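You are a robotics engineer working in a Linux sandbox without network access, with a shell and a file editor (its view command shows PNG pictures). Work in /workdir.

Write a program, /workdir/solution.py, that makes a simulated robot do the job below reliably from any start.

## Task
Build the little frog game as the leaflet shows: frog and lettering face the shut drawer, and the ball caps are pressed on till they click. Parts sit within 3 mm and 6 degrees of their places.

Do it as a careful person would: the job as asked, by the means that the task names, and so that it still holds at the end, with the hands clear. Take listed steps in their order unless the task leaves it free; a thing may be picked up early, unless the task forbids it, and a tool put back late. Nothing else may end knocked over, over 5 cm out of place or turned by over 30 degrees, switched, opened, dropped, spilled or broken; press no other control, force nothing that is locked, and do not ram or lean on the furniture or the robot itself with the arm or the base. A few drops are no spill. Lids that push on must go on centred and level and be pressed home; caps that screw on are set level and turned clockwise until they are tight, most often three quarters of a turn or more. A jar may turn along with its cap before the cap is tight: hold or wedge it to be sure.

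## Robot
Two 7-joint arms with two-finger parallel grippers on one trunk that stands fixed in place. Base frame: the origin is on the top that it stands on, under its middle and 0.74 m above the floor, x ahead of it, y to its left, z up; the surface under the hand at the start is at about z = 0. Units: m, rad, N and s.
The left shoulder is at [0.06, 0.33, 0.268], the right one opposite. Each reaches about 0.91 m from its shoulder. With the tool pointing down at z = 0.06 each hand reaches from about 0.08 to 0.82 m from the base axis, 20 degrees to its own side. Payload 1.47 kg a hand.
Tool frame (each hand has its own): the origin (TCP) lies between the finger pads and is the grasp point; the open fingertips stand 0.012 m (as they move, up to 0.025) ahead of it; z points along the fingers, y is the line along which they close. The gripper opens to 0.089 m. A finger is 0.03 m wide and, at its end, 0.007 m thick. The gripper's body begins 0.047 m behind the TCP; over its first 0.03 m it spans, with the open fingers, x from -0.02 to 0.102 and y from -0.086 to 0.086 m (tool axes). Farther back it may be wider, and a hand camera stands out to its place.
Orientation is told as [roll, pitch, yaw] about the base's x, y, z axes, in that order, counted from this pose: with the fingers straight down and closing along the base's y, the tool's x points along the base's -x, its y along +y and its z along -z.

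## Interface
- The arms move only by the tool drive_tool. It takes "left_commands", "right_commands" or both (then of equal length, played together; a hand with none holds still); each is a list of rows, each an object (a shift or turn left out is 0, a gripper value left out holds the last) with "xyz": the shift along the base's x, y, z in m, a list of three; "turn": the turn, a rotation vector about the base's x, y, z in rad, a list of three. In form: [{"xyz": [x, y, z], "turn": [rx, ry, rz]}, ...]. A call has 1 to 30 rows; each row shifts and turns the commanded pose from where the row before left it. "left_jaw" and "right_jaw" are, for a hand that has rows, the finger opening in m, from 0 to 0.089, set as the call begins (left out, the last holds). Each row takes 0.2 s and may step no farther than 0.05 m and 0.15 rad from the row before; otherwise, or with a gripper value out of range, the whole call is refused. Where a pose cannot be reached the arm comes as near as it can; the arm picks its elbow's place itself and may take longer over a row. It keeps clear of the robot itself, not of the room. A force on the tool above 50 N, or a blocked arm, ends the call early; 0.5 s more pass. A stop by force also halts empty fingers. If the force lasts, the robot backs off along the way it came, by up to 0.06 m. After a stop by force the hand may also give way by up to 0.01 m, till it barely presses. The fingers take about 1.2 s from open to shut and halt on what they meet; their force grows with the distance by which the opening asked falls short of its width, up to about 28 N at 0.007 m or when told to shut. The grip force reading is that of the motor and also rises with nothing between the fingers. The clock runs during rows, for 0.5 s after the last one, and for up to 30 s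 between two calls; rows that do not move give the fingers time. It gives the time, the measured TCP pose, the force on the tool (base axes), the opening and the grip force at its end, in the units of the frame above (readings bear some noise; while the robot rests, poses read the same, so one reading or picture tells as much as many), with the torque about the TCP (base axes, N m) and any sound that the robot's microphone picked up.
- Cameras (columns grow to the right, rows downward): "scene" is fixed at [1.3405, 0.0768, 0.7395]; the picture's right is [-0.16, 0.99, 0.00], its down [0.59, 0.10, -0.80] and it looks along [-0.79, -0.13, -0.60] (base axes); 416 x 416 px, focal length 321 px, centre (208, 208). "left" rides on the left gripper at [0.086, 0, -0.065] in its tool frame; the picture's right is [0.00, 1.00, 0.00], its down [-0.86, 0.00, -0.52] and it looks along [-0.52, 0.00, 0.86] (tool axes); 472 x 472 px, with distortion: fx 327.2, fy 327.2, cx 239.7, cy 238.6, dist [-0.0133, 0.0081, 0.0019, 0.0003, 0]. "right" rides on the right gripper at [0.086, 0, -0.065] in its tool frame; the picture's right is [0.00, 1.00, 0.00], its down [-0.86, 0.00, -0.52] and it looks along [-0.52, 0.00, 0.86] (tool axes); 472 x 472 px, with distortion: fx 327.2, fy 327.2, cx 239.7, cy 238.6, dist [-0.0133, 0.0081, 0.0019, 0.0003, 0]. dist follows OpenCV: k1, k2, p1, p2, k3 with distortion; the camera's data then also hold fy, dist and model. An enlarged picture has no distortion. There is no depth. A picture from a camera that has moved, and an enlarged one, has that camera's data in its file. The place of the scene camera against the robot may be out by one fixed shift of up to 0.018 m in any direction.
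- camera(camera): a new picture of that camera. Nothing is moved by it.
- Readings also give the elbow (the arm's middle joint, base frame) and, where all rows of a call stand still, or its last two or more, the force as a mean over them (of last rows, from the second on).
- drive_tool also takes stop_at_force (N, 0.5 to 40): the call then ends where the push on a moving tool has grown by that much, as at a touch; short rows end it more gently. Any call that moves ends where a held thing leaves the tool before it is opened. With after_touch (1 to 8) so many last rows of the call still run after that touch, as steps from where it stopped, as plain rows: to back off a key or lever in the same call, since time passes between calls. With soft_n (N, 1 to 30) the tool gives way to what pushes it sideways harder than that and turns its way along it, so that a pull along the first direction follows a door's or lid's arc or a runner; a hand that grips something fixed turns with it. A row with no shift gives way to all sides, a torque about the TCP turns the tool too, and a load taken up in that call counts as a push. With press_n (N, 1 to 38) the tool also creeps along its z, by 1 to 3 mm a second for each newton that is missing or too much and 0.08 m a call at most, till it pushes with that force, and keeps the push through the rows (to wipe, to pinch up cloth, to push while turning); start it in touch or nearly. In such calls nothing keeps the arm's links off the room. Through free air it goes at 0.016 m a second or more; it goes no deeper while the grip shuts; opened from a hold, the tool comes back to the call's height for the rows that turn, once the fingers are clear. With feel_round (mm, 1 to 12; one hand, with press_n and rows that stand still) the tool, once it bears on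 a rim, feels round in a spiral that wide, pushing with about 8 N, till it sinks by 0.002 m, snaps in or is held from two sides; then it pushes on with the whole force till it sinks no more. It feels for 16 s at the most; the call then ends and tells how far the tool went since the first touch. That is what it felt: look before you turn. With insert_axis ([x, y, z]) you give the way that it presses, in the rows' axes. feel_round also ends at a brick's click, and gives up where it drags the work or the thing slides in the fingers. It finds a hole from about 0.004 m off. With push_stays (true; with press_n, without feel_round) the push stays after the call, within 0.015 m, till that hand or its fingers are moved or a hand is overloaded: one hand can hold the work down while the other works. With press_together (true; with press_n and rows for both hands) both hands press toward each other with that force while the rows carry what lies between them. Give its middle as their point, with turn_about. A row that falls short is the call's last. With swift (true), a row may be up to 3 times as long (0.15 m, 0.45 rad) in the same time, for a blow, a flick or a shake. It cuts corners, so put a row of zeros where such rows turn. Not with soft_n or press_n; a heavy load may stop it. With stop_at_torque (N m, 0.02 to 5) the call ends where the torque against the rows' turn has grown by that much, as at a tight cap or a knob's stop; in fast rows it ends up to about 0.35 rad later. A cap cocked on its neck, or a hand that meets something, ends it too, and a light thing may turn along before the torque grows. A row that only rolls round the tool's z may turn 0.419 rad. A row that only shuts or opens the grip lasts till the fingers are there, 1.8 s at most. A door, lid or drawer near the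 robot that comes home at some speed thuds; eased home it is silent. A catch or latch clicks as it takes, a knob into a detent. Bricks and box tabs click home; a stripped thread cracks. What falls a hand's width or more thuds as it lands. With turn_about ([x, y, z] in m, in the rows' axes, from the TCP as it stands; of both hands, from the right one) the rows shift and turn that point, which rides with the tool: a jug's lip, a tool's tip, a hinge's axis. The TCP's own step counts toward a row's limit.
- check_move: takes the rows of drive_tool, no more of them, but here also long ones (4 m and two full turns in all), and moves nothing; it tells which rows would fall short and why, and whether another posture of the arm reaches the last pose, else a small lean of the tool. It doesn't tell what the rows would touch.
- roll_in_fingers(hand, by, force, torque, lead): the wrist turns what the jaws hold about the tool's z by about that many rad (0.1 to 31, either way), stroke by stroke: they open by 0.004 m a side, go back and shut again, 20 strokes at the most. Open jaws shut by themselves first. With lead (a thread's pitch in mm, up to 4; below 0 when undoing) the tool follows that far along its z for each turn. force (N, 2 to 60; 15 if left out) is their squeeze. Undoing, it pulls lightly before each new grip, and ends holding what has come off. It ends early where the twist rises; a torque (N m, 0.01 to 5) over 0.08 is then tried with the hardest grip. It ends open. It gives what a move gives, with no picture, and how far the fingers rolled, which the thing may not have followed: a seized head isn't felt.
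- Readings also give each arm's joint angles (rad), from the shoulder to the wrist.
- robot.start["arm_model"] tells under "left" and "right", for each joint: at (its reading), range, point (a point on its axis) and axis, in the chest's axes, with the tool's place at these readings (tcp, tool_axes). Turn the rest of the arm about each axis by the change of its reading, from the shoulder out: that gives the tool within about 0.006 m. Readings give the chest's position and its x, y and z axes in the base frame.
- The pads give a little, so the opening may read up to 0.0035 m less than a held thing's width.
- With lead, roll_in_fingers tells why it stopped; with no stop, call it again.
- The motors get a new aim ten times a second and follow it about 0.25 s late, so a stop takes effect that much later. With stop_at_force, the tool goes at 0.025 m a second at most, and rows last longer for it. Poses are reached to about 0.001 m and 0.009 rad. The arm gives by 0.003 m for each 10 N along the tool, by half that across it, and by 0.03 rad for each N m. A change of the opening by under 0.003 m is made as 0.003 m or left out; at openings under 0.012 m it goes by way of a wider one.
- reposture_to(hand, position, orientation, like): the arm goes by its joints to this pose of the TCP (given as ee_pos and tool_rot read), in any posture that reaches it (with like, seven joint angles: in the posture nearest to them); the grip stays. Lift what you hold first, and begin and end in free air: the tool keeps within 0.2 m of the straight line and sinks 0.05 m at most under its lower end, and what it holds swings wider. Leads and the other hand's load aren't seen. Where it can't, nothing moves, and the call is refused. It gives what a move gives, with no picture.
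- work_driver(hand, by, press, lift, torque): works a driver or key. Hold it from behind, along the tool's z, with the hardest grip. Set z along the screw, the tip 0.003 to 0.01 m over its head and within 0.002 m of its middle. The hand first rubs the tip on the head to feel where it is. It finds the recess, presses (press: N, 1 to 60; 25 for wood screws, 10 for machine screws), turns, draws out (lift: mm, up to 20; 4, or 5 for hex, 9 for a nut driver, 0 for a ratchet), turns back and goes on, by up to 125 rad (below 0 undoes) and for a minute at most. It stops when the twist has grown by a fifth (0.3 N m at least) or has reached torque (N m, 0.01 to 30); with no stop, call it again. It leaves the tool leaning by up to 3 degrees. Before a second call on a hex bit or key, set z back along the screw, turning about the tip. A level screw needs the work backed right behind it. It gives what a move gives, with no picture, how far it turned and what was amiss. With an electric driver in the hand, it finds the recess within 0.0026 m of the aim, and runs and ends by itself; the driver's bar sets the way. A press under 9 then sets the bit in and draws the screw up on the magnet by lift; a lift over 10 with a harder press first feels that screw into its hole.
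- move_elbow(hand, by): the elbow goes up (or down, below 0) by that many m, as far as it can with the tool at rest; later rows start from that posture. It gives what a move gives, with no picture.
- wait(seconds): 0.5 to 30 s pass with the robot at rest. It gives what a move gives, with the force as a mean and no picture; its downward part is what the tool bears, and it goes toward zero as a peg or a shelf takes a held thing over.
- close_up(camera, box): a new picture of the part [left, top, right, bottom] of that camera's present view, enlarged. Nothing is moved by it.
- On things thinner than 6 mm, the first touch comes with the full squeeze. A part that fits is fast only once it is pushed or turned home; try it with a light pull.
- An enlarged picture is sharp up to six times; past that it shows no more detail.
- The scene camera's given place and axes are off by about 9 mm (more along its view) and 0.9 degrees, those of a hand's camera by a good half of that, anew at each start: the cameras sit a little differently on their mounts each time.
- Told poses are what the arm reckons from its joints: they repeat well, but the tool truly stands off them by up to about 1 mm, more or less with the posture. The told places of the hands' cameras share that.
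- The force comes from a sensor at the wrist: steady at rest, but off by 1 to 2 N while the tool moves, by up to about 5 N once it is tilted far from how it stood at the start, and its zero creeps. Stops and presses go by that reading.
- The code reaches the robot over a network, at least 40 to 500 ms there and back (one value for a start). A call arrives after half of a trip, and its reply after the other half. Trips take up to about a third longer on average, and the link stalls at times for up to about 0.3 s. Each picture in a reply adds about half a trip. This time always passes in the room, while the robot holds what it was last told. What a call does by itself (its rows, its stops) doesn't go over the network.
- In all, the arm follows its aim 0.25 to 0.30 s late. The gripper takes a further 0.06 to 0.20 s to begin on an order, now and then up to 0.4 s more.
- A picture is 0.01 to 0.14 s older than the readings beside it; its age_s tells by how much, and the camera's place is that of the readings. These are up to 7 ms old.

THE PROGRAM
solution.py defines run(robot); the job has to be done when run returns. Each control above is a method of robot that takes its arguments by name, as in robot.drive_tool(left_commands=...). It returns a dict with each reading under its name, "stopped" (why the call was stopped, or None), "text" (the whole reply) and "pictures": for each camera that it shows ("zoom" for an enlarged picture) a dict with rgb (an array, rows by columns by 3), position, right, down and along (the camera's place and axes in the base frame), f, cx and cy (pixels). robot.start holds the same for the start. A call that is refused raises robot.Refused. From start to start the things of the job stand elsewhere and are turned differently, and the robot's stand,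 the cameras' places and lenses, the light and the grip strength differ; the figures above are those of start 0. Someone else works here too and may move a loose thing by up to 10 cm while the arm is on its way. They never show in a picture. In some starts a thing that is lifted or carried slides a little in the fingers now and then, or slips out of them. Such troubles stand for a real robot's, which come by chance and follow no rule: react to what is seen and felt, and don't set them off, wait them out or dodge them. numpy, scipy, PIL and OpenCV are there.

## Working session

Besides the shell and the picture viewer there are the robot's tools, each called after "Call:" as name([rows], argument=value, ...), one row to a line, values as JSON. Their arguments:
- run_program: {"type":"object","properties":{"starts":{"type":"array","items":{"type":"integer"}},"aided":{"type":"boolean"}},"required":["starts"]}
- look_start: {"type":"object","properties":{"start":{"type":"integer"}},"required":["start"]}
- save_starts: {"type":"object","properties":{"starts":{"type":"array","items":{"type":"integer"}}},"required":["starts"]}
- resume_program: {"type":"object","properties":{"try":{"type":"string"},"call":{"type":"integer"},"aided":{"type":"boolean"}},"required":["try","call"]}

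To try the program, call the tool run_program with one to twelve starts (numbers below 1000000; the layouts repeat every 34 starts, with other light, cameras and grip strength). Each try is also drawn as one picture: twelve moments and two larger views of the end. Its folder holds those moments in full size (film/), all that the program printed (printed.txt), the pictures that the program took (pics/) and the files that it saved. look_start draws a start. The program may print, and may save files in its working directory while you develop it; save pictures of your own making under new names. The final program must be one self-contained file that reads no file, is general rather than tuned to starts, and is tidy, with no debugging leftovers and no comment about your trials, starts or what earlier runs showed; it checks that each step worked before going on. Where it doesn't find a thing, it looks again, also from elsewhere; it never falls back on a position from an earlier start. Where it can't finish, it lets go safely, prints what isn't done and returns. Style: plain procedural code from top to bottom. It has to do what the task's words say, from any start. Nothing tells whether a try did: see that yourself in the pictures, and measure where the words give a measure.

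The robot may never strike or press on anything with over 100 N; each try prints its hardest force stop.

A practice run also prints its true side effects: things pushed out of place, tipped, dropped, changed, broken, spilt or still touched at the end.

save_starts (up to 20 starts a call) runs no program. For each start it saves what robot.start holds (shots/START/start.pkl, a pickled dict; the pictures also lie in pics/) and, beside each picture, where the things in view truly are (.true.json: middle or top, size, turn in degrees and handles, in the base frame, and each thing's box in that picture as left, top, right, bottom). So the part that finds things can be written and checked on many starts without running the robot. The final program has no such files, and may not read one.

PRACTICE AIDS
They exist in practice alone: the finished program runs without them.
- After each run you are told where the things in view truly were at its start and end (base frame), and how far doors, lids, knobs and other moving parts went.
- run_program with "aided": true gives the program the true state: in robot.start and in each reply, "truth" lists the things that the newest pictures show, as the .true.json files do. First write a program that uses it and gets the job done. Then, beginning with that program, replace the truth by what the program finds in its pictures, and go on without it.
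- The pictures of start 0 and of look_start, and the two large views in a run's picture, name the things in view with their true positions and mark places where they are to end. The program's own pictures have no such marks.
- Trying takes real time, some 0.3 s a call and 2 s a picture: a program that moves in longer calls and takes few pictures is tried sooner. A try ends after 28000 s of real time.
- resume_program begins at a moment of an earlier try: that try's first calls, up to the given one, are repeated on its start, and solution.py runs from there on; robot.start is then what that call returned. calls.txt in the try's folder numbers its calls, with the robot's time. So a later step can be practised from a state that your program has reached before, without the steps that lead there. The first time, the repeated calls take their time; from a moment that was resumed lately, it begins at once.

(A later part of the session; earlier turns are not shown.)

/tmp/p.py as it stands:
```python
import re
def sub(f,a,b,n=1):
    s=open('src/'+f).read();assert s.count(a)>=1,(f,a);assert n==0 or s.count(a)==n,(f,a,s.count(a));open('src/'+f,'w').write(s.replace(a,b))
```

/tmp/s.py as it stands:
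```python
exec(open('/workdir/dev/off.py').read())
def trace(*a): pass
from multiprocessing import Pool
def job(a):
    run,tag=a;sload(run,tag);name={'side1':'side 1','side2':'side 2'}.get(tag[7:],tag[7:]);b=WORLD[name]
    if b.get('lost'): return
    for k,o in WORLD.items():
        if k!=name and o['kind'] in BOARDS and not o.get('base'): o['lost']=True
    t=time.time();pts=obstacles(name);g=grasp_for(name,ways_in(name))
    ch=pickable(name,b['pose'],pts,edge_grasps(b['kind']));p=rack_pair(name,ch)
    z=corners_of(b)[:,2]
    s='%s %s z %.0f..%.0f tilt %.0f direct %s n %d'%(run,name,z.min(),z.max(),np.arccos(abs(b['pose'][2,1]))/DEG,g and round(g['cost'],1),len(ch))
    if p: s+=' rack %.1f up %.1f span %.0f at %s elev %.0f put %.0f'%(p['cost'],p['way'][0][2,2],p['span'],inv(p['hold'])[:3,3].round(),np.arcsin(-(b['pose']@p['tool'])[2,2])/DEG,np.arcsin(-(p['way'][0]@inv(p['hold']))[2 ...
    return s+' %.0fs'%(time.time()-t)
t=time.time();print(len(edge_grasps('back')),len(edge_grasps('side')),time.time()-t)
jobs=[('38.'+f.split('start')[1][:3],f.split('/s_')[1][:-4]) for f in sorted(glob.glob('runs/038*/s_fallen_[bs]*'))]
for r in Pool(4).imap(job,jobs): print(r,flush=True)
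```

```bash
cd /workdir; wc -l src/*.py; ls dev backup; ls /tmp/p.py /tmp/s.py
```

```text
   117 src/10_geometry.py
   175 src/20_models.py
   220 src/30_vision.py
   150 src/40_search.py
   301 src/50_motion.py
   219 src/60_survey.py
   236 src/70_grasps.py
   119 src/75_lane.py
   351 src/80_handling.py
   183 src/90_steps.py
  2071 total
backup:
solution_v1.py
src_v1
src_v2a
src_v2b
src_v2c

dev:
build.py
cover.py
deckfit.py
drop.py
drop_plan.py
full.py
hook.py
lanes.py
lay.py
lg.sh
mont.py
off.py
og.py
shape.py
slides.py
sum.py
survey_lib.py
t.py
t_arg
views.py
vis.py
/tmp/p.py
/tmp/s.py
```

```bash
cd /workdir; cat src/00* src/10_geometry.py src/20_models.py
```

```text
"""Builds the little frog game in the order of its leaflet.

Every part is known by a model made of convex pieces. It is found by matching
that model to the colours and edges in the pictures, taken with a grasp that
fits both where it lies and where it goes, measured again in the hand, put in
by feel and then checked in its place. The right arm does the work.

Lengths are in mm, angles in rad, and poses are 4 x 4 matrices.
"""
import bisect
import contextlib
import functools
import itertools

import cv2
import numpy as np
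from numpy.linalg import inv, norm
from scipy import ndimage, optimize, sparse, spatial
from scipy.spatial.transform import Rotation

PI = np.pi
DEG = PI / 180
X_AXIS, Y_AXIS, Z_AXIS = np.eye(3)


# ---------------------------------------------------------------- geometry

def shift(x=0.0, y=0.0, z=0.0):
    pose = np.eye(4)
    pose[:3, 3] = x, y, z
    return pose


def spin(vector):
    pose = np.eye(4)
    pose[:3, :3] = cv2.Rodrigues(np.asarray(vector, float))[0]
    return pose


def frame(axes, place):
    pose = shift(*place)
    pose[:3, :3] = Rotation.from_matrix(axes).as_matrix()
    return pose


def twist(six):
    return shift(*six[:3]) @ spin(six[3:])


def flat(x, y, yaw, z=0.0):
    return shift(x, y, z) @ spin(yaw * Z_AXIS)


def carry(pose, points):
    return np.asarray(points, float) @ pose[:3, :3].T + pose[:3, 3]


def turn_between(first, second):
    """The rotation vector, in base axes, that turns one pose into the other."""
    return Rotation.from_matrix(second[:3, :3] @ first[:3, :3].T).as_rotvec()


def yaw_of(pose):
    return np.arctan2(pose[1, 0], pose[0, 0])


def unit(vectors):
    return vectors / (norm(vectors, axis=-1, keepdims=True) + 1e-12)


def ramp(values, low, high):
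    return np.clip((values - low) / (high - low), 0, 1)


def level_grid(middle, reach, step):
    steps = np.arange(-int(reach / step), int(reach / step) + 1) * step
    return np.stack(np.meshgrid(steps, steps, [0], indexing='ij'), -1)[:, :, 0] + np.asarray(middle, float)


def solid(colour, points):
    points = np.asarray(points, float)
    hull = spatial.ConvexHull(points)
    middle = points.mean(0)
    return dict(colour=colour, corners=points, faces=hull.simplices, middle=middle,
                planes=np.unique(hull.equations.round(6), axis=0),
                radius=norm(points - middle, axis=1).max())


def box(colour, xs, ys, zs, pose=np.eye(4)):
    return solid(colour, carry(pose, list(itertools.product(xs, ys, zs))))


def slab(colour, outline, half):
    """An outline in x and z, as thick along y as twice half."""
    return solid(colour, [(x, y, z) for x, z in outline for y in (-half, half)])


def lathe(colour, profile, pose=np.eye(4), sides=24):
    angles = np.arange(sides) * 2 * PI / sides
    return solid(colour, carry(pose, [(r * np.cos(a), r * np.sin(a), z) for r, z in profile for a in angles]))


def egg(colour, middle, radii, tilt=0.0):
    profile = [(np.sin(a), np.cos(a)) for a in np.linspace(0.15, PI - 0.15, 9)]
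    return lathe(colour, profile, shift(*middle) @ spin(tilt * X_AXIS) @ np.diag([*radii, 1]), 18)


def skin(pieces, spacing=4.0):
    """Points all over the surface of the pieces."""
    points = [piece['corners'] for piece in pieces]
    for piece in pieces:
        for a, b, c in piece['corners'][piece['faces']]:
            count = int(max(norm(b - a), norm(c - a), norm(c - b)) / spacing) + 1
            i, j = np.triu_indices(count + 1)
            points.append(a + np.outer(i, b - a) / count + np.outer(j - i, c - a) / count)
    points = np.vstack(points)
    return points[np.unique(np.round(points / spacing * 1.3), axis=0, return_index=True)[1]]


# ---------------------------------------------------------------- the parts

FLOOR, DECK = 9.0, 58.0
SHORT_TOP, TALL_TOP, PIN_TOP = 93.0, 168.0, 177.0
LEAN = 1 / np.tan(60 * DEG)  # how far the leaflet's face leans back for each mm of height
SIDES = (-1, 1)
ALONG_X, ALONG_Y = spin(PI / 2 * Y_AXIS), spin(PI / 2 * X_AXIS)


def sockets(height, places):
    """Square holes in a top at that height, each given by its x, y and half sizes."""
    return [box('hole', (x - w, x + w), (y - d, y + d), (height, height + 0.02)) for x, y, w, d in places]


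def case_pieces():
    """Origin on the table under the middle; the opening faces -y."""
    pieces = [box('green', (-120, 120), (-110, 110), (3, FLOOR)),
              box('green', (-120, 120), (100, 110), (FLOOR, DECK - 12))]
    pieces += [box('green', (s * 100, s * 120), (-110, 110), (FLOOR, DECK - 12)) for s in SIDES]
    pieces += [box('cream', (-120, 120), (-110, 110), (DECK - 12, DECK))]
    pieces += [lathe('hole', [(16, DECK), (16, DECK + 0.02)], shift(x, y)) for x in (-68, 0, 68) for y in (-64, 2, 64)]
    pieces += sockets(DECK, [(x + s * 23.5, 2, 4.2, 4.6) for x in (-68, 68) for s in SIDES] + [(s * 26, -64, 4.6, 6.6) for s in SIDES])
    for s in SIDES:
        pieces += [box('green', (s * 98, s * 120), (-110, -88), (DECK, SHORT_TOP)),
                   box('green', (s * 98, s * 120), (88, 110), (DECK, TALL_TOP)),
                   lathe('steel', [(3.7, TALL_TOP), (3.7, PIN_TOP - 2), (2.6, PIN_TOP)], shift(s * 110, 100)),
                   lathe('steel', [(3, DECK), (3, DECK + 7), (1.8, DECK + 9)], shift(0, 2 + s * 22))]
    return pieces


def drawer_pieces():
    """Origin at the bottom, in the middle of the front plate's back; the knob faces -y."""
    flank = [(98, 0), (98, 185), (93, 195)]
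    pieces = [solid('wood', [(s * x, y, z) for s in SIDES for x, y in flank for z in (0, 4)]),
              box('wood', (-93, 93), (190, 195), (4, 32))]
    for s in SIDES:
        pieces += [solid('wood', [(s * x, y, z) for x, y in flank + [(93, 0)] for z in (4, 32)]),
                   box('wood', (s * 31.5, s * 36.5), (0, 190), (4, 32))]
    knob = shift(0, -8, 19) @ ALONG_Y
    return pieces + [box('yellow', (-108, 108), (-7.8, 0), (0.5, 37)), lathe('red', [(5.5, 0), (5.5, 9)], knob),
                     lathe('red', [(5.5, 9), (11, 13), (11, 20.5), (6.5, 23.5)], knob)]


def frog_pieces():
    """Origin under the middle of its plate; it faces -y."""
    pieces = [box('frog', (-23, 23), (-29, 29), (0, 10)), egg('frog', (0, 5, 29.5), (18, 24.5, 17), -0.58)]
    for s in SIDES:
        pieces += [egg('frog', (s * 16.3, 10.7, 21), (6.3, 16.4, 9.7), -0.1), egg('frog', (s * 12, -17, 21), (3.7, 3.7, 12))]
    pieces += [egg('frog', (0, -18.4, 38), (16.4, 16.7, 5.4), 0.16), egg('red', (0, -9.4, 45), (13.9, 11.5, 7.4)),
               egg('frog', (0, -14.1, 56), (17.8, 18.8, 6), -0.49)]
    return pieces + [egg('yellow', (s * 10, -10, 61), (5, 5, 5)) for s in SIDES]


def peg(colour, x, half_x, half_y):
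    return solid(colour, [(x + i * (half_x - cut), j * (half_y - cut), z)
                          for i in SIDES for j in SIDES for cut, z in ((0, 0), (0, -8), (2, -10))])


def bridge_pieces():
    """Origin between its shoulders."""
    ring = [[(r * np.cos(a), 17 + r * np.sin(a)) for r in (19, 29)] for a in np.linspace(0, PI, 9)]
    return ([peg('blue', s * 23.5, 3.6, 4) for s in SIDES]
            + [box('blue', (s * 19, s * 29), (-6, 6), (0, 17)) for s in SIDES]
            + [slab('blue', first + second, 6) for first, second in zip(ring, ring[1:])])


def post_pieces():
    """Origin at its shoulder; the notch runs along x."""
    prongs = [solid('black', [(x, s * y, z) for x in (-6, 6) for y, z in ((3, 27), (9, 27), (9, 40), (6, 40), (3, 33))])
              for s in SIDES]
    return [peg('black', 0, 4, 6), box('black', (-6, 6), (-9, 9), (0, 27))] + prongs


def wheel_pieces():
    """Origin in its middle; the axle runs along x."""
    return ([lathe('steel', [(1.5, -31), (2.4, -29), (2.4, 29), (1.5, 31)], ALONG_X), lathe('red', [(4.9, -19), (4.9, 19)], ALONG_X)]
            + [box('red', (-16, 16), (-19, 19), (-1.3, 1.3), spin(s * PI / 4 * X_AXIS)) for s in SIDES])


def cap_pieces():
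    """Origin under the middle of its foot."""
    return [lathe('red', [(12.5, 0), (12.5, 11), (7, 13)]),
            lathe('red', [(7, 13), (11, 18), (12.5, 24), (10.5, 31), (5.2, 35)])]


def back_pieces():
    """Origin in the middle of the bottom edge; the lettering faces -y."""
    arc = [(x, 132 - 147.3 + np.sqrt(147.3 ** 2 - x * x)) for x in np.linspace(-103, 103, 17)]
    return [slab('yellow', [(-103, 0), (103, 0)] + arc, 3), box('red', (-55, 55), (-3.2, -3), (72, 112))]


def side_pieces():
    """Origin in the middle of the bottom edge; the tall end is at +x."""
    return [slab('yellow', [(-93, 0), (93, 0), (93, 98), (60, 94), (-93, 30)], 3)]


@functools.lru_cache(maxsize=64)
def hand_boxes(width, play=0):
    """Low and high corners, in the tool's frame, of boxes that cover the gripper as it opens from this width by the play."""
    half, tip = width / 2, finger_tip(width)
    fingers = [(16, 7, 38.5, 0), (9, 14, 40, 8.5), (14, 17, 50, 39), (8, 28, 60, 45), (8, 48, 90, 58)]
    boxes = [((-x, x), (s * half, s * (half + play / 2 + y)), (tip - far, tip - near)) for x, y, far, near in fingers for s in SIDES]
    boxes += [((-24, 24), (-52, 52), (-100, -46)), ((-37, 37), (-52, 52), (-160, -100)), ((-46, 46), (-46, 46), (-230, -160)),
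              ((-58, -24), (-16, 16), (-122, -78)), ((24, 112), (-16, 16), (-104, -78)), ((72, 112), (-16, 16), (-78, -62))]
    return np.sort(np.array(boxes, float), axis=2).transpose(2, 0, 1)


def finger_tip(width):
    """How far the finger tips stand ahead of the tool's origin at this opening."""
    return np.sqrt(55 ** 2 - (width / 2 - 9) ** 2) - 30


def hand_body(pose, width):
    low, high = hand_boxes(width)
    return dict(pose=pose, pieces=[box('hand', *zip(a, b)) for a, b in zip(low[:10], high[:10])]
                + [box('hand', (-24, 24), (-52, 52), (-160, -46))])


def arm_body(chain, tool):
    """The arm's links and the hand's camera, as they hide things from the scene camera."""
    ball = egg('hand', (0, 0, 0), (52, 52, 52))['corners'][::5]
    ends = np.vstack([chain[[0, 3, 4, 6]], carry(tool, (0, 0, -150))])
    links = [solid('hand', np.vstack([first + ball, second + ball])) for first, second in zip(ends, ends[1:])]
    return dict(pose=np.eye(4), pieces=links + [box('hand', (24, 112), (-16, 16), (-104, -62), tool)])


PIECES = {'case': case_pieces(), 'drawer': drawer_pieces(), 'frog': frog_pieces(), 'bridge': bridge_pieces(),
          'post': post_pieces(), 'wheel': wheel_pieces(), 'cap': cap_pieces(), 'back': back_pieces(), 'side': side_pieces()}
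PIECES['peg rack'] = [box('wood', (-125, 125), (-40, 40), (0, 16.5))] + sockets(16.5, [(x, 0, 4.6, 6.6) for x in (-95, -45)])
PIECES['peg rack'] += sockets(16.5, [(x, s * 23.5, 4.6, 4.2) for x in (25, 100) for s in SIDES])
PIECES['board rack'] = [box('wood', (-120, 120), (-70, 70), (0, 22))] + sockets(22, [(0, y, 104.5, 3.6) for y in (-50, 0, 50)])
PIECES['leaflet'] = [solid('paper', [(x, y, z) for x in (-230, 230) for y, z in ((0, 0), (268 * LEAN, 268), (197, 0))])]
PIECES['robot'] = [box('steel', (-120, 85), (-33, 33), (0, 112)), lathe('steel', [(20, 0), (20, 500)])]
PIECES['robot'] += [lathe('steel', [(68, 0), (68, height)], shift(60, y)) for y, height in ((-330, 330), (330, 580))]

SLOTS = {'peg rack': [('post', flat(x, 0, 0, 16)) for x in (-95, -45)] + [('bridge', flat(x, 0, PI / 2, 16)) for x in (25, 100)],
         'board rack': [('back', shift(0, 50, 4))] + [('side', shift(0, y, 4)) for y in (0, -50)]}
PARTS = ['drawer', 'frog', 'bridge 1', 'bridge 2', 'post 1', 'post 2', 'wheel', 'back', 'side 1', 'side 2', 'cap 1', 'cap 2']
BOARDS = ('back', 'side')
WORLD = {}  # every known thing by name; a part that sits in the case or a rack also has that base and its seat there


def body_of(kind, pose):
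    return dict(kind=kind, pose=pose, pieces=PIECES[kind])


def corners_of(body):
    return carry(body['pose'], np.vstack([piece['corners'] for piece in body['pieces']]))


def extent(body):
    """The middle of a body and the radius of a ball round it."""
    corners = corners_of(body)
    middle = (corners.min(0) + corners.max(0)) / 2
    return middle, norm(corners - middle, axis=1).max()


def contents(name):
    return [part for part, body in WORLD.items() if body.get('base') == name]


def filled(kind, pose):
    """A body with the parts that sit in it; a rack that isn't known yet is full."""
    slots = [(WORLD[part]['kind'], WORLD[part]['seat']) for part in contents(kind)] if kind in WORLD else SLOTS.get(kind, [])
    extra = [solid(piece['colour'], carry(slot, piece['corners'])) for part, slot in slots for piece in PIECES[part]]
    return dict(kind=kind, pose=pose, pieces=PIECES[kind] + extra)


def move_base(name, pose):
    """Sets the pose of a thing, and of the parts that sit in it."""
    WORLD[name]['pose'] = pose
    for part in contents(name):
        WORLD[part]['pose'] = pose @ WORLD[part]['seat']cat: 'src/00*': No such file or directory
```

```bash
cd /workdir; cat src/30_vision.py src/40_search.py
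```

```text
# ---------------------------------------------------------------- seeing

MOUNT = {'right': np.eye(4), 'scene': np.eye(4)}  # where each camera truly is, seen from its told place
GREY = {}  # how a plain grey looks in each camera


def told_eye(picture):
    axes = np.array([picture['right'], picture['down'], picture['along']]).T
    return frame(axes, 1000 * np.asarray(picture['position']))


def table_grey(picture):
    """The commonest colour of the table's top ahead of the robot, as logarithms."""
    seen = carry(inv(told_eye(picture)), level_grid((450, -200, 0), 300, 8).reshape(-1, 3))
    pixels = ([picture['cx'], picture['cy']] + picture['f'] * seen[:, :2] / seen[:, 2:]).astype(int)
    pixels = pixels[(seen[:, 2] > 0) & (pixels.min(1) >= 0) & (pixels.max(1) < len(picture['rgb']))]
    logs = np.log(picture['rgb'][pixels[:, 1], pixels[:, 0]] + 4.0)
    tint = logs - logs.mean(1, keepdims=True)
    near = np.ones(len(logs), bool)
    for _ in range(5):
        distance = norm(tint - np.median(tint[near], 0), axis=1)
        near = distance < max(0.1, np.quantile(distance, 0.2))
    return np.median(tint[near], 0) + np.median(logs[near])


def colour_masks(logs):
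    """For each colour of the models, how much each pixel looks like it, from 0 to 1."""
    warm, lemon, light = logs[..., 0] - logs[..., 1], logs[..., 1] - logs[..., 2], logs.max(2)
    masks = dict(red=ramp(warm - 0.6 * np.maximum(lemon, 0), 0.27, 0.5),
                 yellow=ramp(lemon - abs(warm - 0.2), 0.42, 0.66),
                 frog=ramp(np.minimum(-1.4 * warm, lemon), 0.26, 0.44),
                 blue=ramp(-lemon, 0.25, 0.45))
    plain = 1 - np.max(list(masks.values()), 0)
    masks['wood'] = plain * ramp(np.minimum(warm, lemon), 0.07, 0.19)
    masks['green'] = plain * ramp(np.minimum(-warm, lemon + 0.15), 0.08, 0.2)
    plain = plain - masks['wood'] - masks['green']
    masks['hole'] = ramp(-light, -0.55, 0.55)
    masks['cream'] = plain * ramp(light, -0.3, 0.5)
    masks['black'] = (1 - masks['green']) * np.minimum(1, plain + masks['wood'] * 0.5) * ramp(-light, 0.15, 0.75)
    return {colour: mask.astype(np.float32) for colour, mask in masks.items()}


def view_of(picture, camera, screens):
    """A picture made ready for matching; the screens are the hand, the arm and the load as they stood."""
    rgb = cv2.GaussianBlur(picture['rgb'].astype(np.float32), (0, 0), 0.8)
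    return dict(camera=camera, told=told_eye(picture), f=picture['f'], screens=screens, rgb=rgb, size=len(rgb),
                centre=np.array([picture['cx'], picture['cy']]) - 0.5,
                masks=colour_masks(np.log(rgb + 4) - GREY[camera]))


def eye_of(view):
    return view['told'] @ MOUNT[view['camera']]


def project(view, points, eye=None):
    seen = carry(inv(eye_of(view) if eye is None else eye), points)
    return view['centre'] + view['f'] * seen[..., :2] / np.maximum(seen[..., 2:], 1)


def rays(view, pixels):
    eye = eye_of(view)
    return eye[:3, 3], unit(np.c_[(pixels - view['centre']) / view['f'], np.ones(len(pixels))] @ eye[:3, :3].T)


def on_level(origin, directions, height):
    return origin + directions * ((height - origin[2]) / np.minimum(directions[:, 2], -1e-3))[:, None]


def first_hits(origin, directions, bodies):
    """For each ray, how far it goes and the number of the piece that it meets (-1 for none)."""
    reach, which = np.full(len(directions), np.inf), np.full(len(directions), -1)
    number = 0
    for body in bodies:
        start, ways = carry(inv(body['pose']), origin), directions @ body['pose'][:3, :3]
        for piece in body['pieces']:
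            offset = piece['middle'] - start
            near = np.flatnonzero(offset @ offset - np.maximum(ways @ offset, 0) ** 2 < piece['radius'] ** 2)
            if len(near):
                slopes = ways[near] @ piece['planes'][:, :3].T + 1e-12
                steps = -(piece['planes'][:, :3] @ start + piece['planes'][:, 3]) / slopes
                enter = np.where(slopes < 0, steps, -np.inf).max(1)
                hit = (enter > 0) & (enter < np.where(slopes > 0, steps, np.inf).min(1)) & (enter < reach[near])
                reach[near[hit]], which[near[hit]] = enter[hit], number
            number += 1
    return reach, which


def colours_of(bodies):
    return np.array([piece['colour'] for body in bodies for piece in body['pieces']] + [''])


def rim_of(view, body, piece, spacing):
    """Points on the outline of one piece as the camera sees it, with their outward normals in the picture."""
    pixels = project(view, carry(body['pose'], piece['corners']))
    ring = cv2.convexHull(pixels.astype(np.float32), returnPoints=False)[:, 0]
    ring = np.r_[ring, ring[0]]
    sides = np.diff(pixels[ring], axis=0)
    lengths = norm(sides, axis=1)
    marks = np.r_[0, np.cumsum(np.maximum(lengths / spacing, np.clip(lengths / 3 - 1, 1e-9, 3)).clip(0, 100))]
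    places = np.linspace(0, marks[-1], max(8, int(marks[-1])), endpoint=False) + marks[-1] / 997
    side = np.minimum(np.searchsorted(marks, places) - 1, len(sides) - 1)
    share = ((places - marks[side]) / np.diff(marks)[side])[:, None]
    points = piece['corners'][ring[side]] * (1 - share) + piece['corners'][ring[side + 1]] * share
    return points, unit(sides[side, ::-1] * [1, -1])


def outline(view, body, others):
    """The points of a body that the view should show as a change of colour."""
    span = np.ptp(project(view, corners_of(body)), axis=0).max()
    spacing = np.clip(span / 45, 1.5, 9)
    eye = eye_of(view)
    parts = [(number, *rim_of(view, body, piece, spacing)) for number, piece in enumerate(body['pieces'])
             if piece['colour'] in view['masks'] and carry(inv(eye) @ body['pose'], piece['corners'])[:, 2].min() > 5]
    if not parts:
        return np.zeros((0, 3)), np.zeros((0, 2)), np.zeros(0, str)
    numbers = np.concatenate([np.full(len(points), number) for number, points, _ in parts])
    points, normals = (np.vstack([part[k] for part in parts]) for k in (1, 2))
    places = carry(body['pose'], points)
    pixels = project(view, places)
    bodies = [body] + view['screens'] + others
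    colours = colours_of(bodies)
    inner = first_hits(*rays(view, pixels - 1.5 * normals), bodies)[1]
    reach, outer = first_hits(*rays(view, pixels + 2.5 * normals), bodies)
    own, beside = colours[numbers], colours[outer]
    good = (inner == numbers) & (beside != own) & (pixels.min(1) > 4) & (pixels.max(1) < view['size'] - 5)
    good &= (reach > norm(places - eye[:3, 3], axis=1) - 12) | ((outer < len(body['pieces'])) & (outer >= 0))
    good &= ~((own == 'black') & np.isin(beside, ('hand', 'hole', 'green')))
    wall = ((project(view, places - 12 * Z_AXIS) - pixels) * normals).sum(1)
    good &= (own != 'hole') | (wall > 0) | (wall < -14)
    return points[good], normals[good], own[good]


def sample(image, pixels):
    pixels = pixels.astype(np.float32)
    return cv2.remap(image, pixels[..., 0], pixels[..., 1], cv2.INTER_LINEAR, borderMode=cv2.BORDER_REPLICATE)


def match_edges(view, body, others, reach):
    """Looks across the outline, up to reach mm to each side, for the edges that belong to it."""
    points, normals, colours = outline(view, body, others)
    if len(points) == 0:
        return None
    places = carry(body['pose'], points)
    pixels = project(view, places)
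    grain = carry(inv(eye_of(view)), places)[:, 2] / view['f']
    half = int(np.clip(reach / np.median(grain), 2, 150)) + 3
    steps = np.arange(-half, half + 1.0)
    line = pixels[:, None] + steps[:, None] * normals[:, None]
    rgb, mask = sample(view['rgb'], line), np.zeros(line.shape[:2])
    for colour in set(colours):
        mask[colours == colour] = sample(view['masks'][colour], line[colours == colour])
    slope = norm(rgb[:, 2:] - rgb[:, :-2], axis=2)[:, 1:-1]
    fall = np.maximum(mask[:, :-4] - mask[:, 4:], 0)
    merit = np.sqrt(slope) * fall * (1 - 0.5 * abs(steps[2:-2]) / half)
    rows, best = np.arange(len(points)), merit[:, 1:-1].argmax(1) + 1
    found = fall[rows, best] > 0.15
    best = np.clip(best + np.array([slope[rows, best + k] for k in (-1, 0, 1)]).argmax(0) - 1, 1, slope.shape[1] - 2)
    before, peak, after = (slope[rows, best + k] for k in (-1, 0, 1))
    offset = steps[2:-2][best] + np.clip(0.5 * (before - after) / np.minimum(before - 2 * peak + after, -1e-6), -1, 1)
    return dict(view=view, points=points[found], normals=normals[found], grain=grain[found], total=len(points),
                pixels=(pixels + offset[:, None] * normals)[found])


def misses(match, pose, eye=None):
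    """How far, in mm, each found edge lies outside the outline of a body at this pose."""
    pixels = project(match['view'], carry(pose, match['points']), eye)
    return ((match['pixels'] - pixels) * match['normals']).sum(1) * match['grain']


def robust_step(errors, slopes, scales, priors, values):
    """Least squares that plays down outliers, with every unknown drawn toward zero by its prior."""
    for widen in (4, 2, 1, 1, 1):
        weights = 1 / (1 + ((errors + slopes @ values) / (scales * widen)) ** 2) ** 2 / scales ** 2
        values = np.linalg.solve(slopes.T @ (slopes * weights[:, None]) + np.diag(1 / np.square(priors)),
                                 -slopes.T @ (errors * weights))
    return values


def fit(body, views, others, reach, leeway, axes=None, slack=0.0):
    """Moves a body onto its edges in the views.

    leeway tells how freely it may shift along and turn about each of the axes (those of the base if none
    are given), and slack how far each view as a whole may be off. The result carries the share of the
    outline that was found in place, as its score.
    """
    body = dict(body, score=0.0, matches=[])
    pivot = frame(np.eye(3) if axes is None else axes[:3, :3], extent(body)[0])
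    start, six = inv(pivot) @ body['pose'], np.zeros(6)
    nudges = np.array([0.1] * 3 + [0.001] * 3)
    for band in np.geomspace(reach, 0.8, 3 + int(np.log2(reach))):
        matches = [match_edges(view, body, others, band) for view in views]
        matches = [match for match in matches if match and len(match['points']) > 5]
        if not matches:
            return dict(body, matches=[])
        errors, slopes, scales = [], [], []
        for k, match in enumerate(matches):
            error = misses(match, body['pose'])
            slope = np.zeros((len(error), 6 + 3 * len(matches)))
            for i, nudge in enumerate(np.diag(nudges)):
                slope[:, i] = (misses(match, pivot @ twist(six + nudge) @ start) - error) / nudges[i]
            slope[:, 6 + 3 * k:9 + 3 * k] = np.c_[match['normals'], match['grain']]
            errors.append(error - slope[:, :6] @ six)
            slopes.append(slope)
            scales.append(np.maximum(match['grain'] * 1.2, band / 3))
        priors = np.r_[leeway, [slack + 1e-3, slack + 1e-3, 0.5] * len(matches)]
        errors, slopes, scales = np.concatenate(errors), np.vstack(slopes), np.concatenate(scales)
        now = np.r_[six, np.zeros(3 * len(matches))]
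        values = robust_step(errors, slopes, scales, priors, now)
        six = values[:6]
        body['pose'] = pivot @ twist(six) @ start
    close = abs(errors + slopes @ values) < np.maximum(2 * scales, 0.6)
    return dict(body, matches=matches, score=close.sum() / (sum(match['total'] for match in matches) + 5))


def best_fit(body, views, others, trials, axes=None, slack=0.0):
    """Fits with each (reach, leeway) in turn; a later, freer fit counts only where it is clearly better."""
    fits = [fit(body, views, others, reach, leeway, axes, slack) for reach, leeway in trials]
    return fits[np.argmax([found['score'] - 0.075 * rank for rank, found in enumerate(fits)])]


# ---------------------------------------------------------------- searching

WORKPLACE = (450.0, -150.0)
MARKS = {'case': 'green', 'drawer': 'wood', 'board rack': 'yellow', 'peg rack': 'blue', 'frog': 'frog', 'wheel': 'red', 'cap': 'red',
         'bridge': 'blue', 'post': 'black', 'back': 'yellow', 'side': 'yellow'}
UPS = {'cap': [X_AXIS, Z_AXIS], 'post': [X_AXIS, Y_AXIS], 'bridge': [Y_AXIS, -Y_AXIS]}  # what points up in a part at rest, if not its z
LATTICE = [unit(np.array(up, float)) for up in itertools.product((0, 1, -1), repeat=3) if any(up)]


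def resting(kind, up):
    """The pose of a thing that rests on the table with that direction up and its middle over the origin."""
    turn = frame(Rotation.align_vectors([Z_AXIS], [up])[0].as_matrix(), (0, 0, 0))
    corners = corners_of(body_of(kind, turn))
    return shift(*-(corners.min(0) + corners.max(0))[:2] / 2, 0 if kind == 'case' else -corners[:, 2].min()) @ turn


def tumbles(kind):
    """What may point up in a part that has fallen, less the directions that look the same."""
    if kind == 'cap':
        return [up for up in LATTICE if up[0] >= 0 and up[1] == 0]
    return [up for up in LATTICE if kind in ('frog', 'side') or tuple(up[:2]) >= (0, 0)]


def turned(poses, yaws=range(0, 360, 12)):
    """Each of the poses, turned about the upright by each of these degrees."""
    return [flat(0, 0, yaw * DEG) @ pose for pose in poses for yaw in yaws]


def centred(body):
    """The pose of a body moved till its middle is over the origin."""
    return shift(*-extent(body)[0][:2]) @ body['pose']


def levels(points, ground):
    """The height of what a thing would lie on at each of the points."""
    origin = np.array([*WORKPLACE, 1e6])
    ways = unit(points.reshape(-1, 3) * [1, 1, 0] - origin)
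    return np.maximum(0, origin[2] + first_hits(origin, ways, ground)[0] * ways[:, 2]).reshape(points.shape[:-1])


def rectified(view, grid, colours, others):
    """Where a view has a free sight of the points of a level grid, and its masks of the colours there."""
    eye = eye_of(view)
    pixels, ways = project(view, grid), (grid - eye[:3, 3]).reshape(-1, 3)
    bodies = others + view['screens']
    reach, which = first_hits(eye[:3, 3], unit(ways), bodies)
    alike = colours + ['paper'] + (['hole', 'green', 'steel'] if 'black' in colours else [])
    free = (reach > norm(ways, axis=1)) & ~np.isin(colours_of(bodies)[which], alike) & (ways @ eye[:3, 2] > 0)
    free = ndimage.binary_erosion(free.reshape(grid.shape[:2]), border_value=1) & (pixels.min(2) > 0) & (pixels.max(2) < view['size'] - 1)
    blur = max(0.3, 0.4 * norm(grid[0, 1] - grid[0, 0]) * view['f'] / norm(ways, axis=1).mean())
    masks = {colour: cv2.GaussianBlur(ramp(view['masks'][colour], 0.5, 0.85), (0, 0), blur) for colour in colours}
    return free.astype(np.float32), {colour: free * sample(mask, pixels) for colour, mask in masks.items()}


def out_of_shade(view):
    """The view with black counted by how much darker than its surroundings it is, so that a shadow doesn't hide a black part."""
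    light, eye = np.log(view['rgb'].max(2) + 4), eye_of(view)
    cells = int(np.clip(view['size'] / view['f'] * eye[2, 3] / max(0.3, -eye[2, 2]) / 5.5, 11, 200))
    usual = ndimage.median_filter(cv2.resize(light, (cells, cells), interpolation=cv2.INTER_AREA), 11)
    darker = cv2.resize(cv2.GaussianBlur(usual, (0, 0), 1.5), light.shape, interpolation=cv2.INTER_CUBIC) - light
    black = cv2.GaussianBlur(view['masks']['black'], (0, 0), 1.5) * np.maximum(0, darker + 0.25) / 0.7
    return dict(view, masks=dict(view['masks'], black=black))


def spots(kind, views, others, count, ground=(), least=0.004):
    """The places on the table, or on the things of the ground, where the views best agree on the colour of this kind of thing."""
    middle, radius = extent(filled(kind, resting(kind, UPS.get(kind, [Z_AXIS])[0])))
    step = 5.0 if radius < 60 else 10.0
    grid = level_grid((*WORKPLACE, min(middle[2], 35)), 600, step)
    grid[..., 2] += levels(grid, ground)
    seen, votes = np.full(grid.shape[:2], 0.4), np.zeros(grid.shape[:2])
    for view in map(out_of_shade, views) if kind == 'post' else views:
        free, masks = rectified(view, grid, [MARKS[kind]], others)
        weight = ramp(-unit(grid - eye_of(view)[:3, 3])[..., 2], 0.3, 0.7)
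        seen, votes = seen + free * weight, votes + masks[MARKS[kind]] * weight
    share = ndimage.gaussian_filter((votes / seen) ** 2, 0.4 * radius / step)
    peaks = np.argwhere((share == ndimage.maximum_filter(share, int(radius / step) | 1)) & (share > least))
    return [grid[i, j] for i, j in sorted(peaks, key=lambda peak: -share[tuple(peak)])[:count]]


def guesses(kind, views, others, near, reach, starts):
    """Slides the thing's picture, in each of the starting poses, over the views; gives (overlap, pose), the best first."""
    model = filled(kind, starts[0])
    middle, radius = extent(model)
    middle, step = np.r_[near[:2], min(middle[2], corners_of(model)[:, 2].min() + DECK)], radius / 13
    colours = sorted(set(colours_of([model])) & set(views[0]['masks']))
    numbers = np.array([colours.index(colour) if colour in colours else -1 for colour in colours_of([model])])
    sights = []
    for view in views:
        origin = eye_of(view)[:3, 3]
        window = level_grid(middle, 1.15 * radius / max(0.5, unit(origin - middle)[2]), step)
        free, masks = rectified(view, level_grid(middle, (len(window) // 2 + int(reach / step) + 0.5) * step, step), colours, others)
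        if free.mean() > 0.15:
            sights.append((origin, unit(window.reshape(-1, 3) - origin), len(window), free, masks, np.max(list(masks.values()), 0)))
    found = []
    for start in starts if sights else []:
        pose = shift(*middle[:2]) @ start
        common, total = 0, 0
        for origin, ways, size, free, masks, coloured in sights:
            which = first_hits(origin, ways, [dict(model, pose=pose)])[1].reshape(size, size)
            slide = lambda image, shape: cv2.matchTemplate(image.astype(np.float32), shape.astype(np.float32), cv2.TM_CCORR)
            common = common + sum(slide(masks[colour], numbers[which] == k) for k, colour in enumerate(colours))
            total = total + slide(0.1 + 0.9 * free, numbers[which] >= 0) + slide(coloured, ndimage.binary_dilation(which >= 0, iterations=3))
        overlap = 2 * common / (total + 1)
        cell = np.array(np.unravel_index(overlap.argmax(), overlap.shape))
        found.append((overlap.max(), shift(*(cell - len(overlap) // 2) * step) @ pose))
    return sorted(found, key=lambda guess: -guess[0])


def clearest(views, others, middle, radius, count):
    """The views that show a place best."""
    def worth(view):
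        sight = eye_of(view)[:3, 3] - middle
        free = rectified(view, level_grid(middle, radius, radius / 4), [], others)[0]
        return free.mean() ** 2 * view['f'] * sight[2] / (sight @ sight)
    worths = np.array([worth(view) for view in views])
    return [views[k] for k in np.argsort(-worths)[:count] if worths[k] >= 0.3 * worths.max()]


def on_table(reach):
    """The leeway of a thing that rests on the table."""
    return reach, reach, 0.2, 0.001, 0.001, 0.2


def locate(kind, views, others, near, reach, starts=None, fallen=False):
    """The best fit of this kind of thing within reach of a place; its merit joins outline and colours."""
    starts = starts or turned([resting(kind, up) for up in UPS.get(kind, [Z_AXIS])])
    model = filled(kind, starts[0])
    middle, radius = extent(model)
    band, views = max(4, radius / 7), clearest(views, others, np.r_[near[:2], middle[2]], radius, 3)
    views = [out_of_shade(view) for view in views] if kind == 'post' else views
    leeway, tries = ((8, 8, 8, 0.3, 0.3, 0.3), 12) if fallen else (on_table(band), 4)

    def fitted(pose, overlap, band):
        body = fit(dict(model, pose=pose), views, others, band, leeway, slack=0.3)
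        shown = min(1, sum(match['total'] for match in body['matches']) / 160) if fallen else 1
        return dict(body, overlap=overlap, merit=(overlap + body['score'] * shown) / 2)

    best, tried = dict(model, merit=0.0, score=0.0, overlap=0.0), []
    for overlap, pose in guesses(kind, views, others, near, reach, starts):
        if len(tried) == tries or overlap < 0.2 or overlap + 1 < 2 * best['merit']:
            break
        if all(norm(turn_between(pose, other)) > 0.7 for other in tried):
            tried.append(pose)
            best = max(best, fitted(pose, overlap, band * (1 + fallen)), key=lambda each: each['merit'])
    for pose in turned([centred(best)], (-28, -14, 14, 28)) if fallen and tried and best['score'] < 0.85 else []:
        best = max(best, fitted(shift(*extent(best)[0][:2]) @ pose, best['overlap'], band), key=lambda each: each['merit'])
    return best
```

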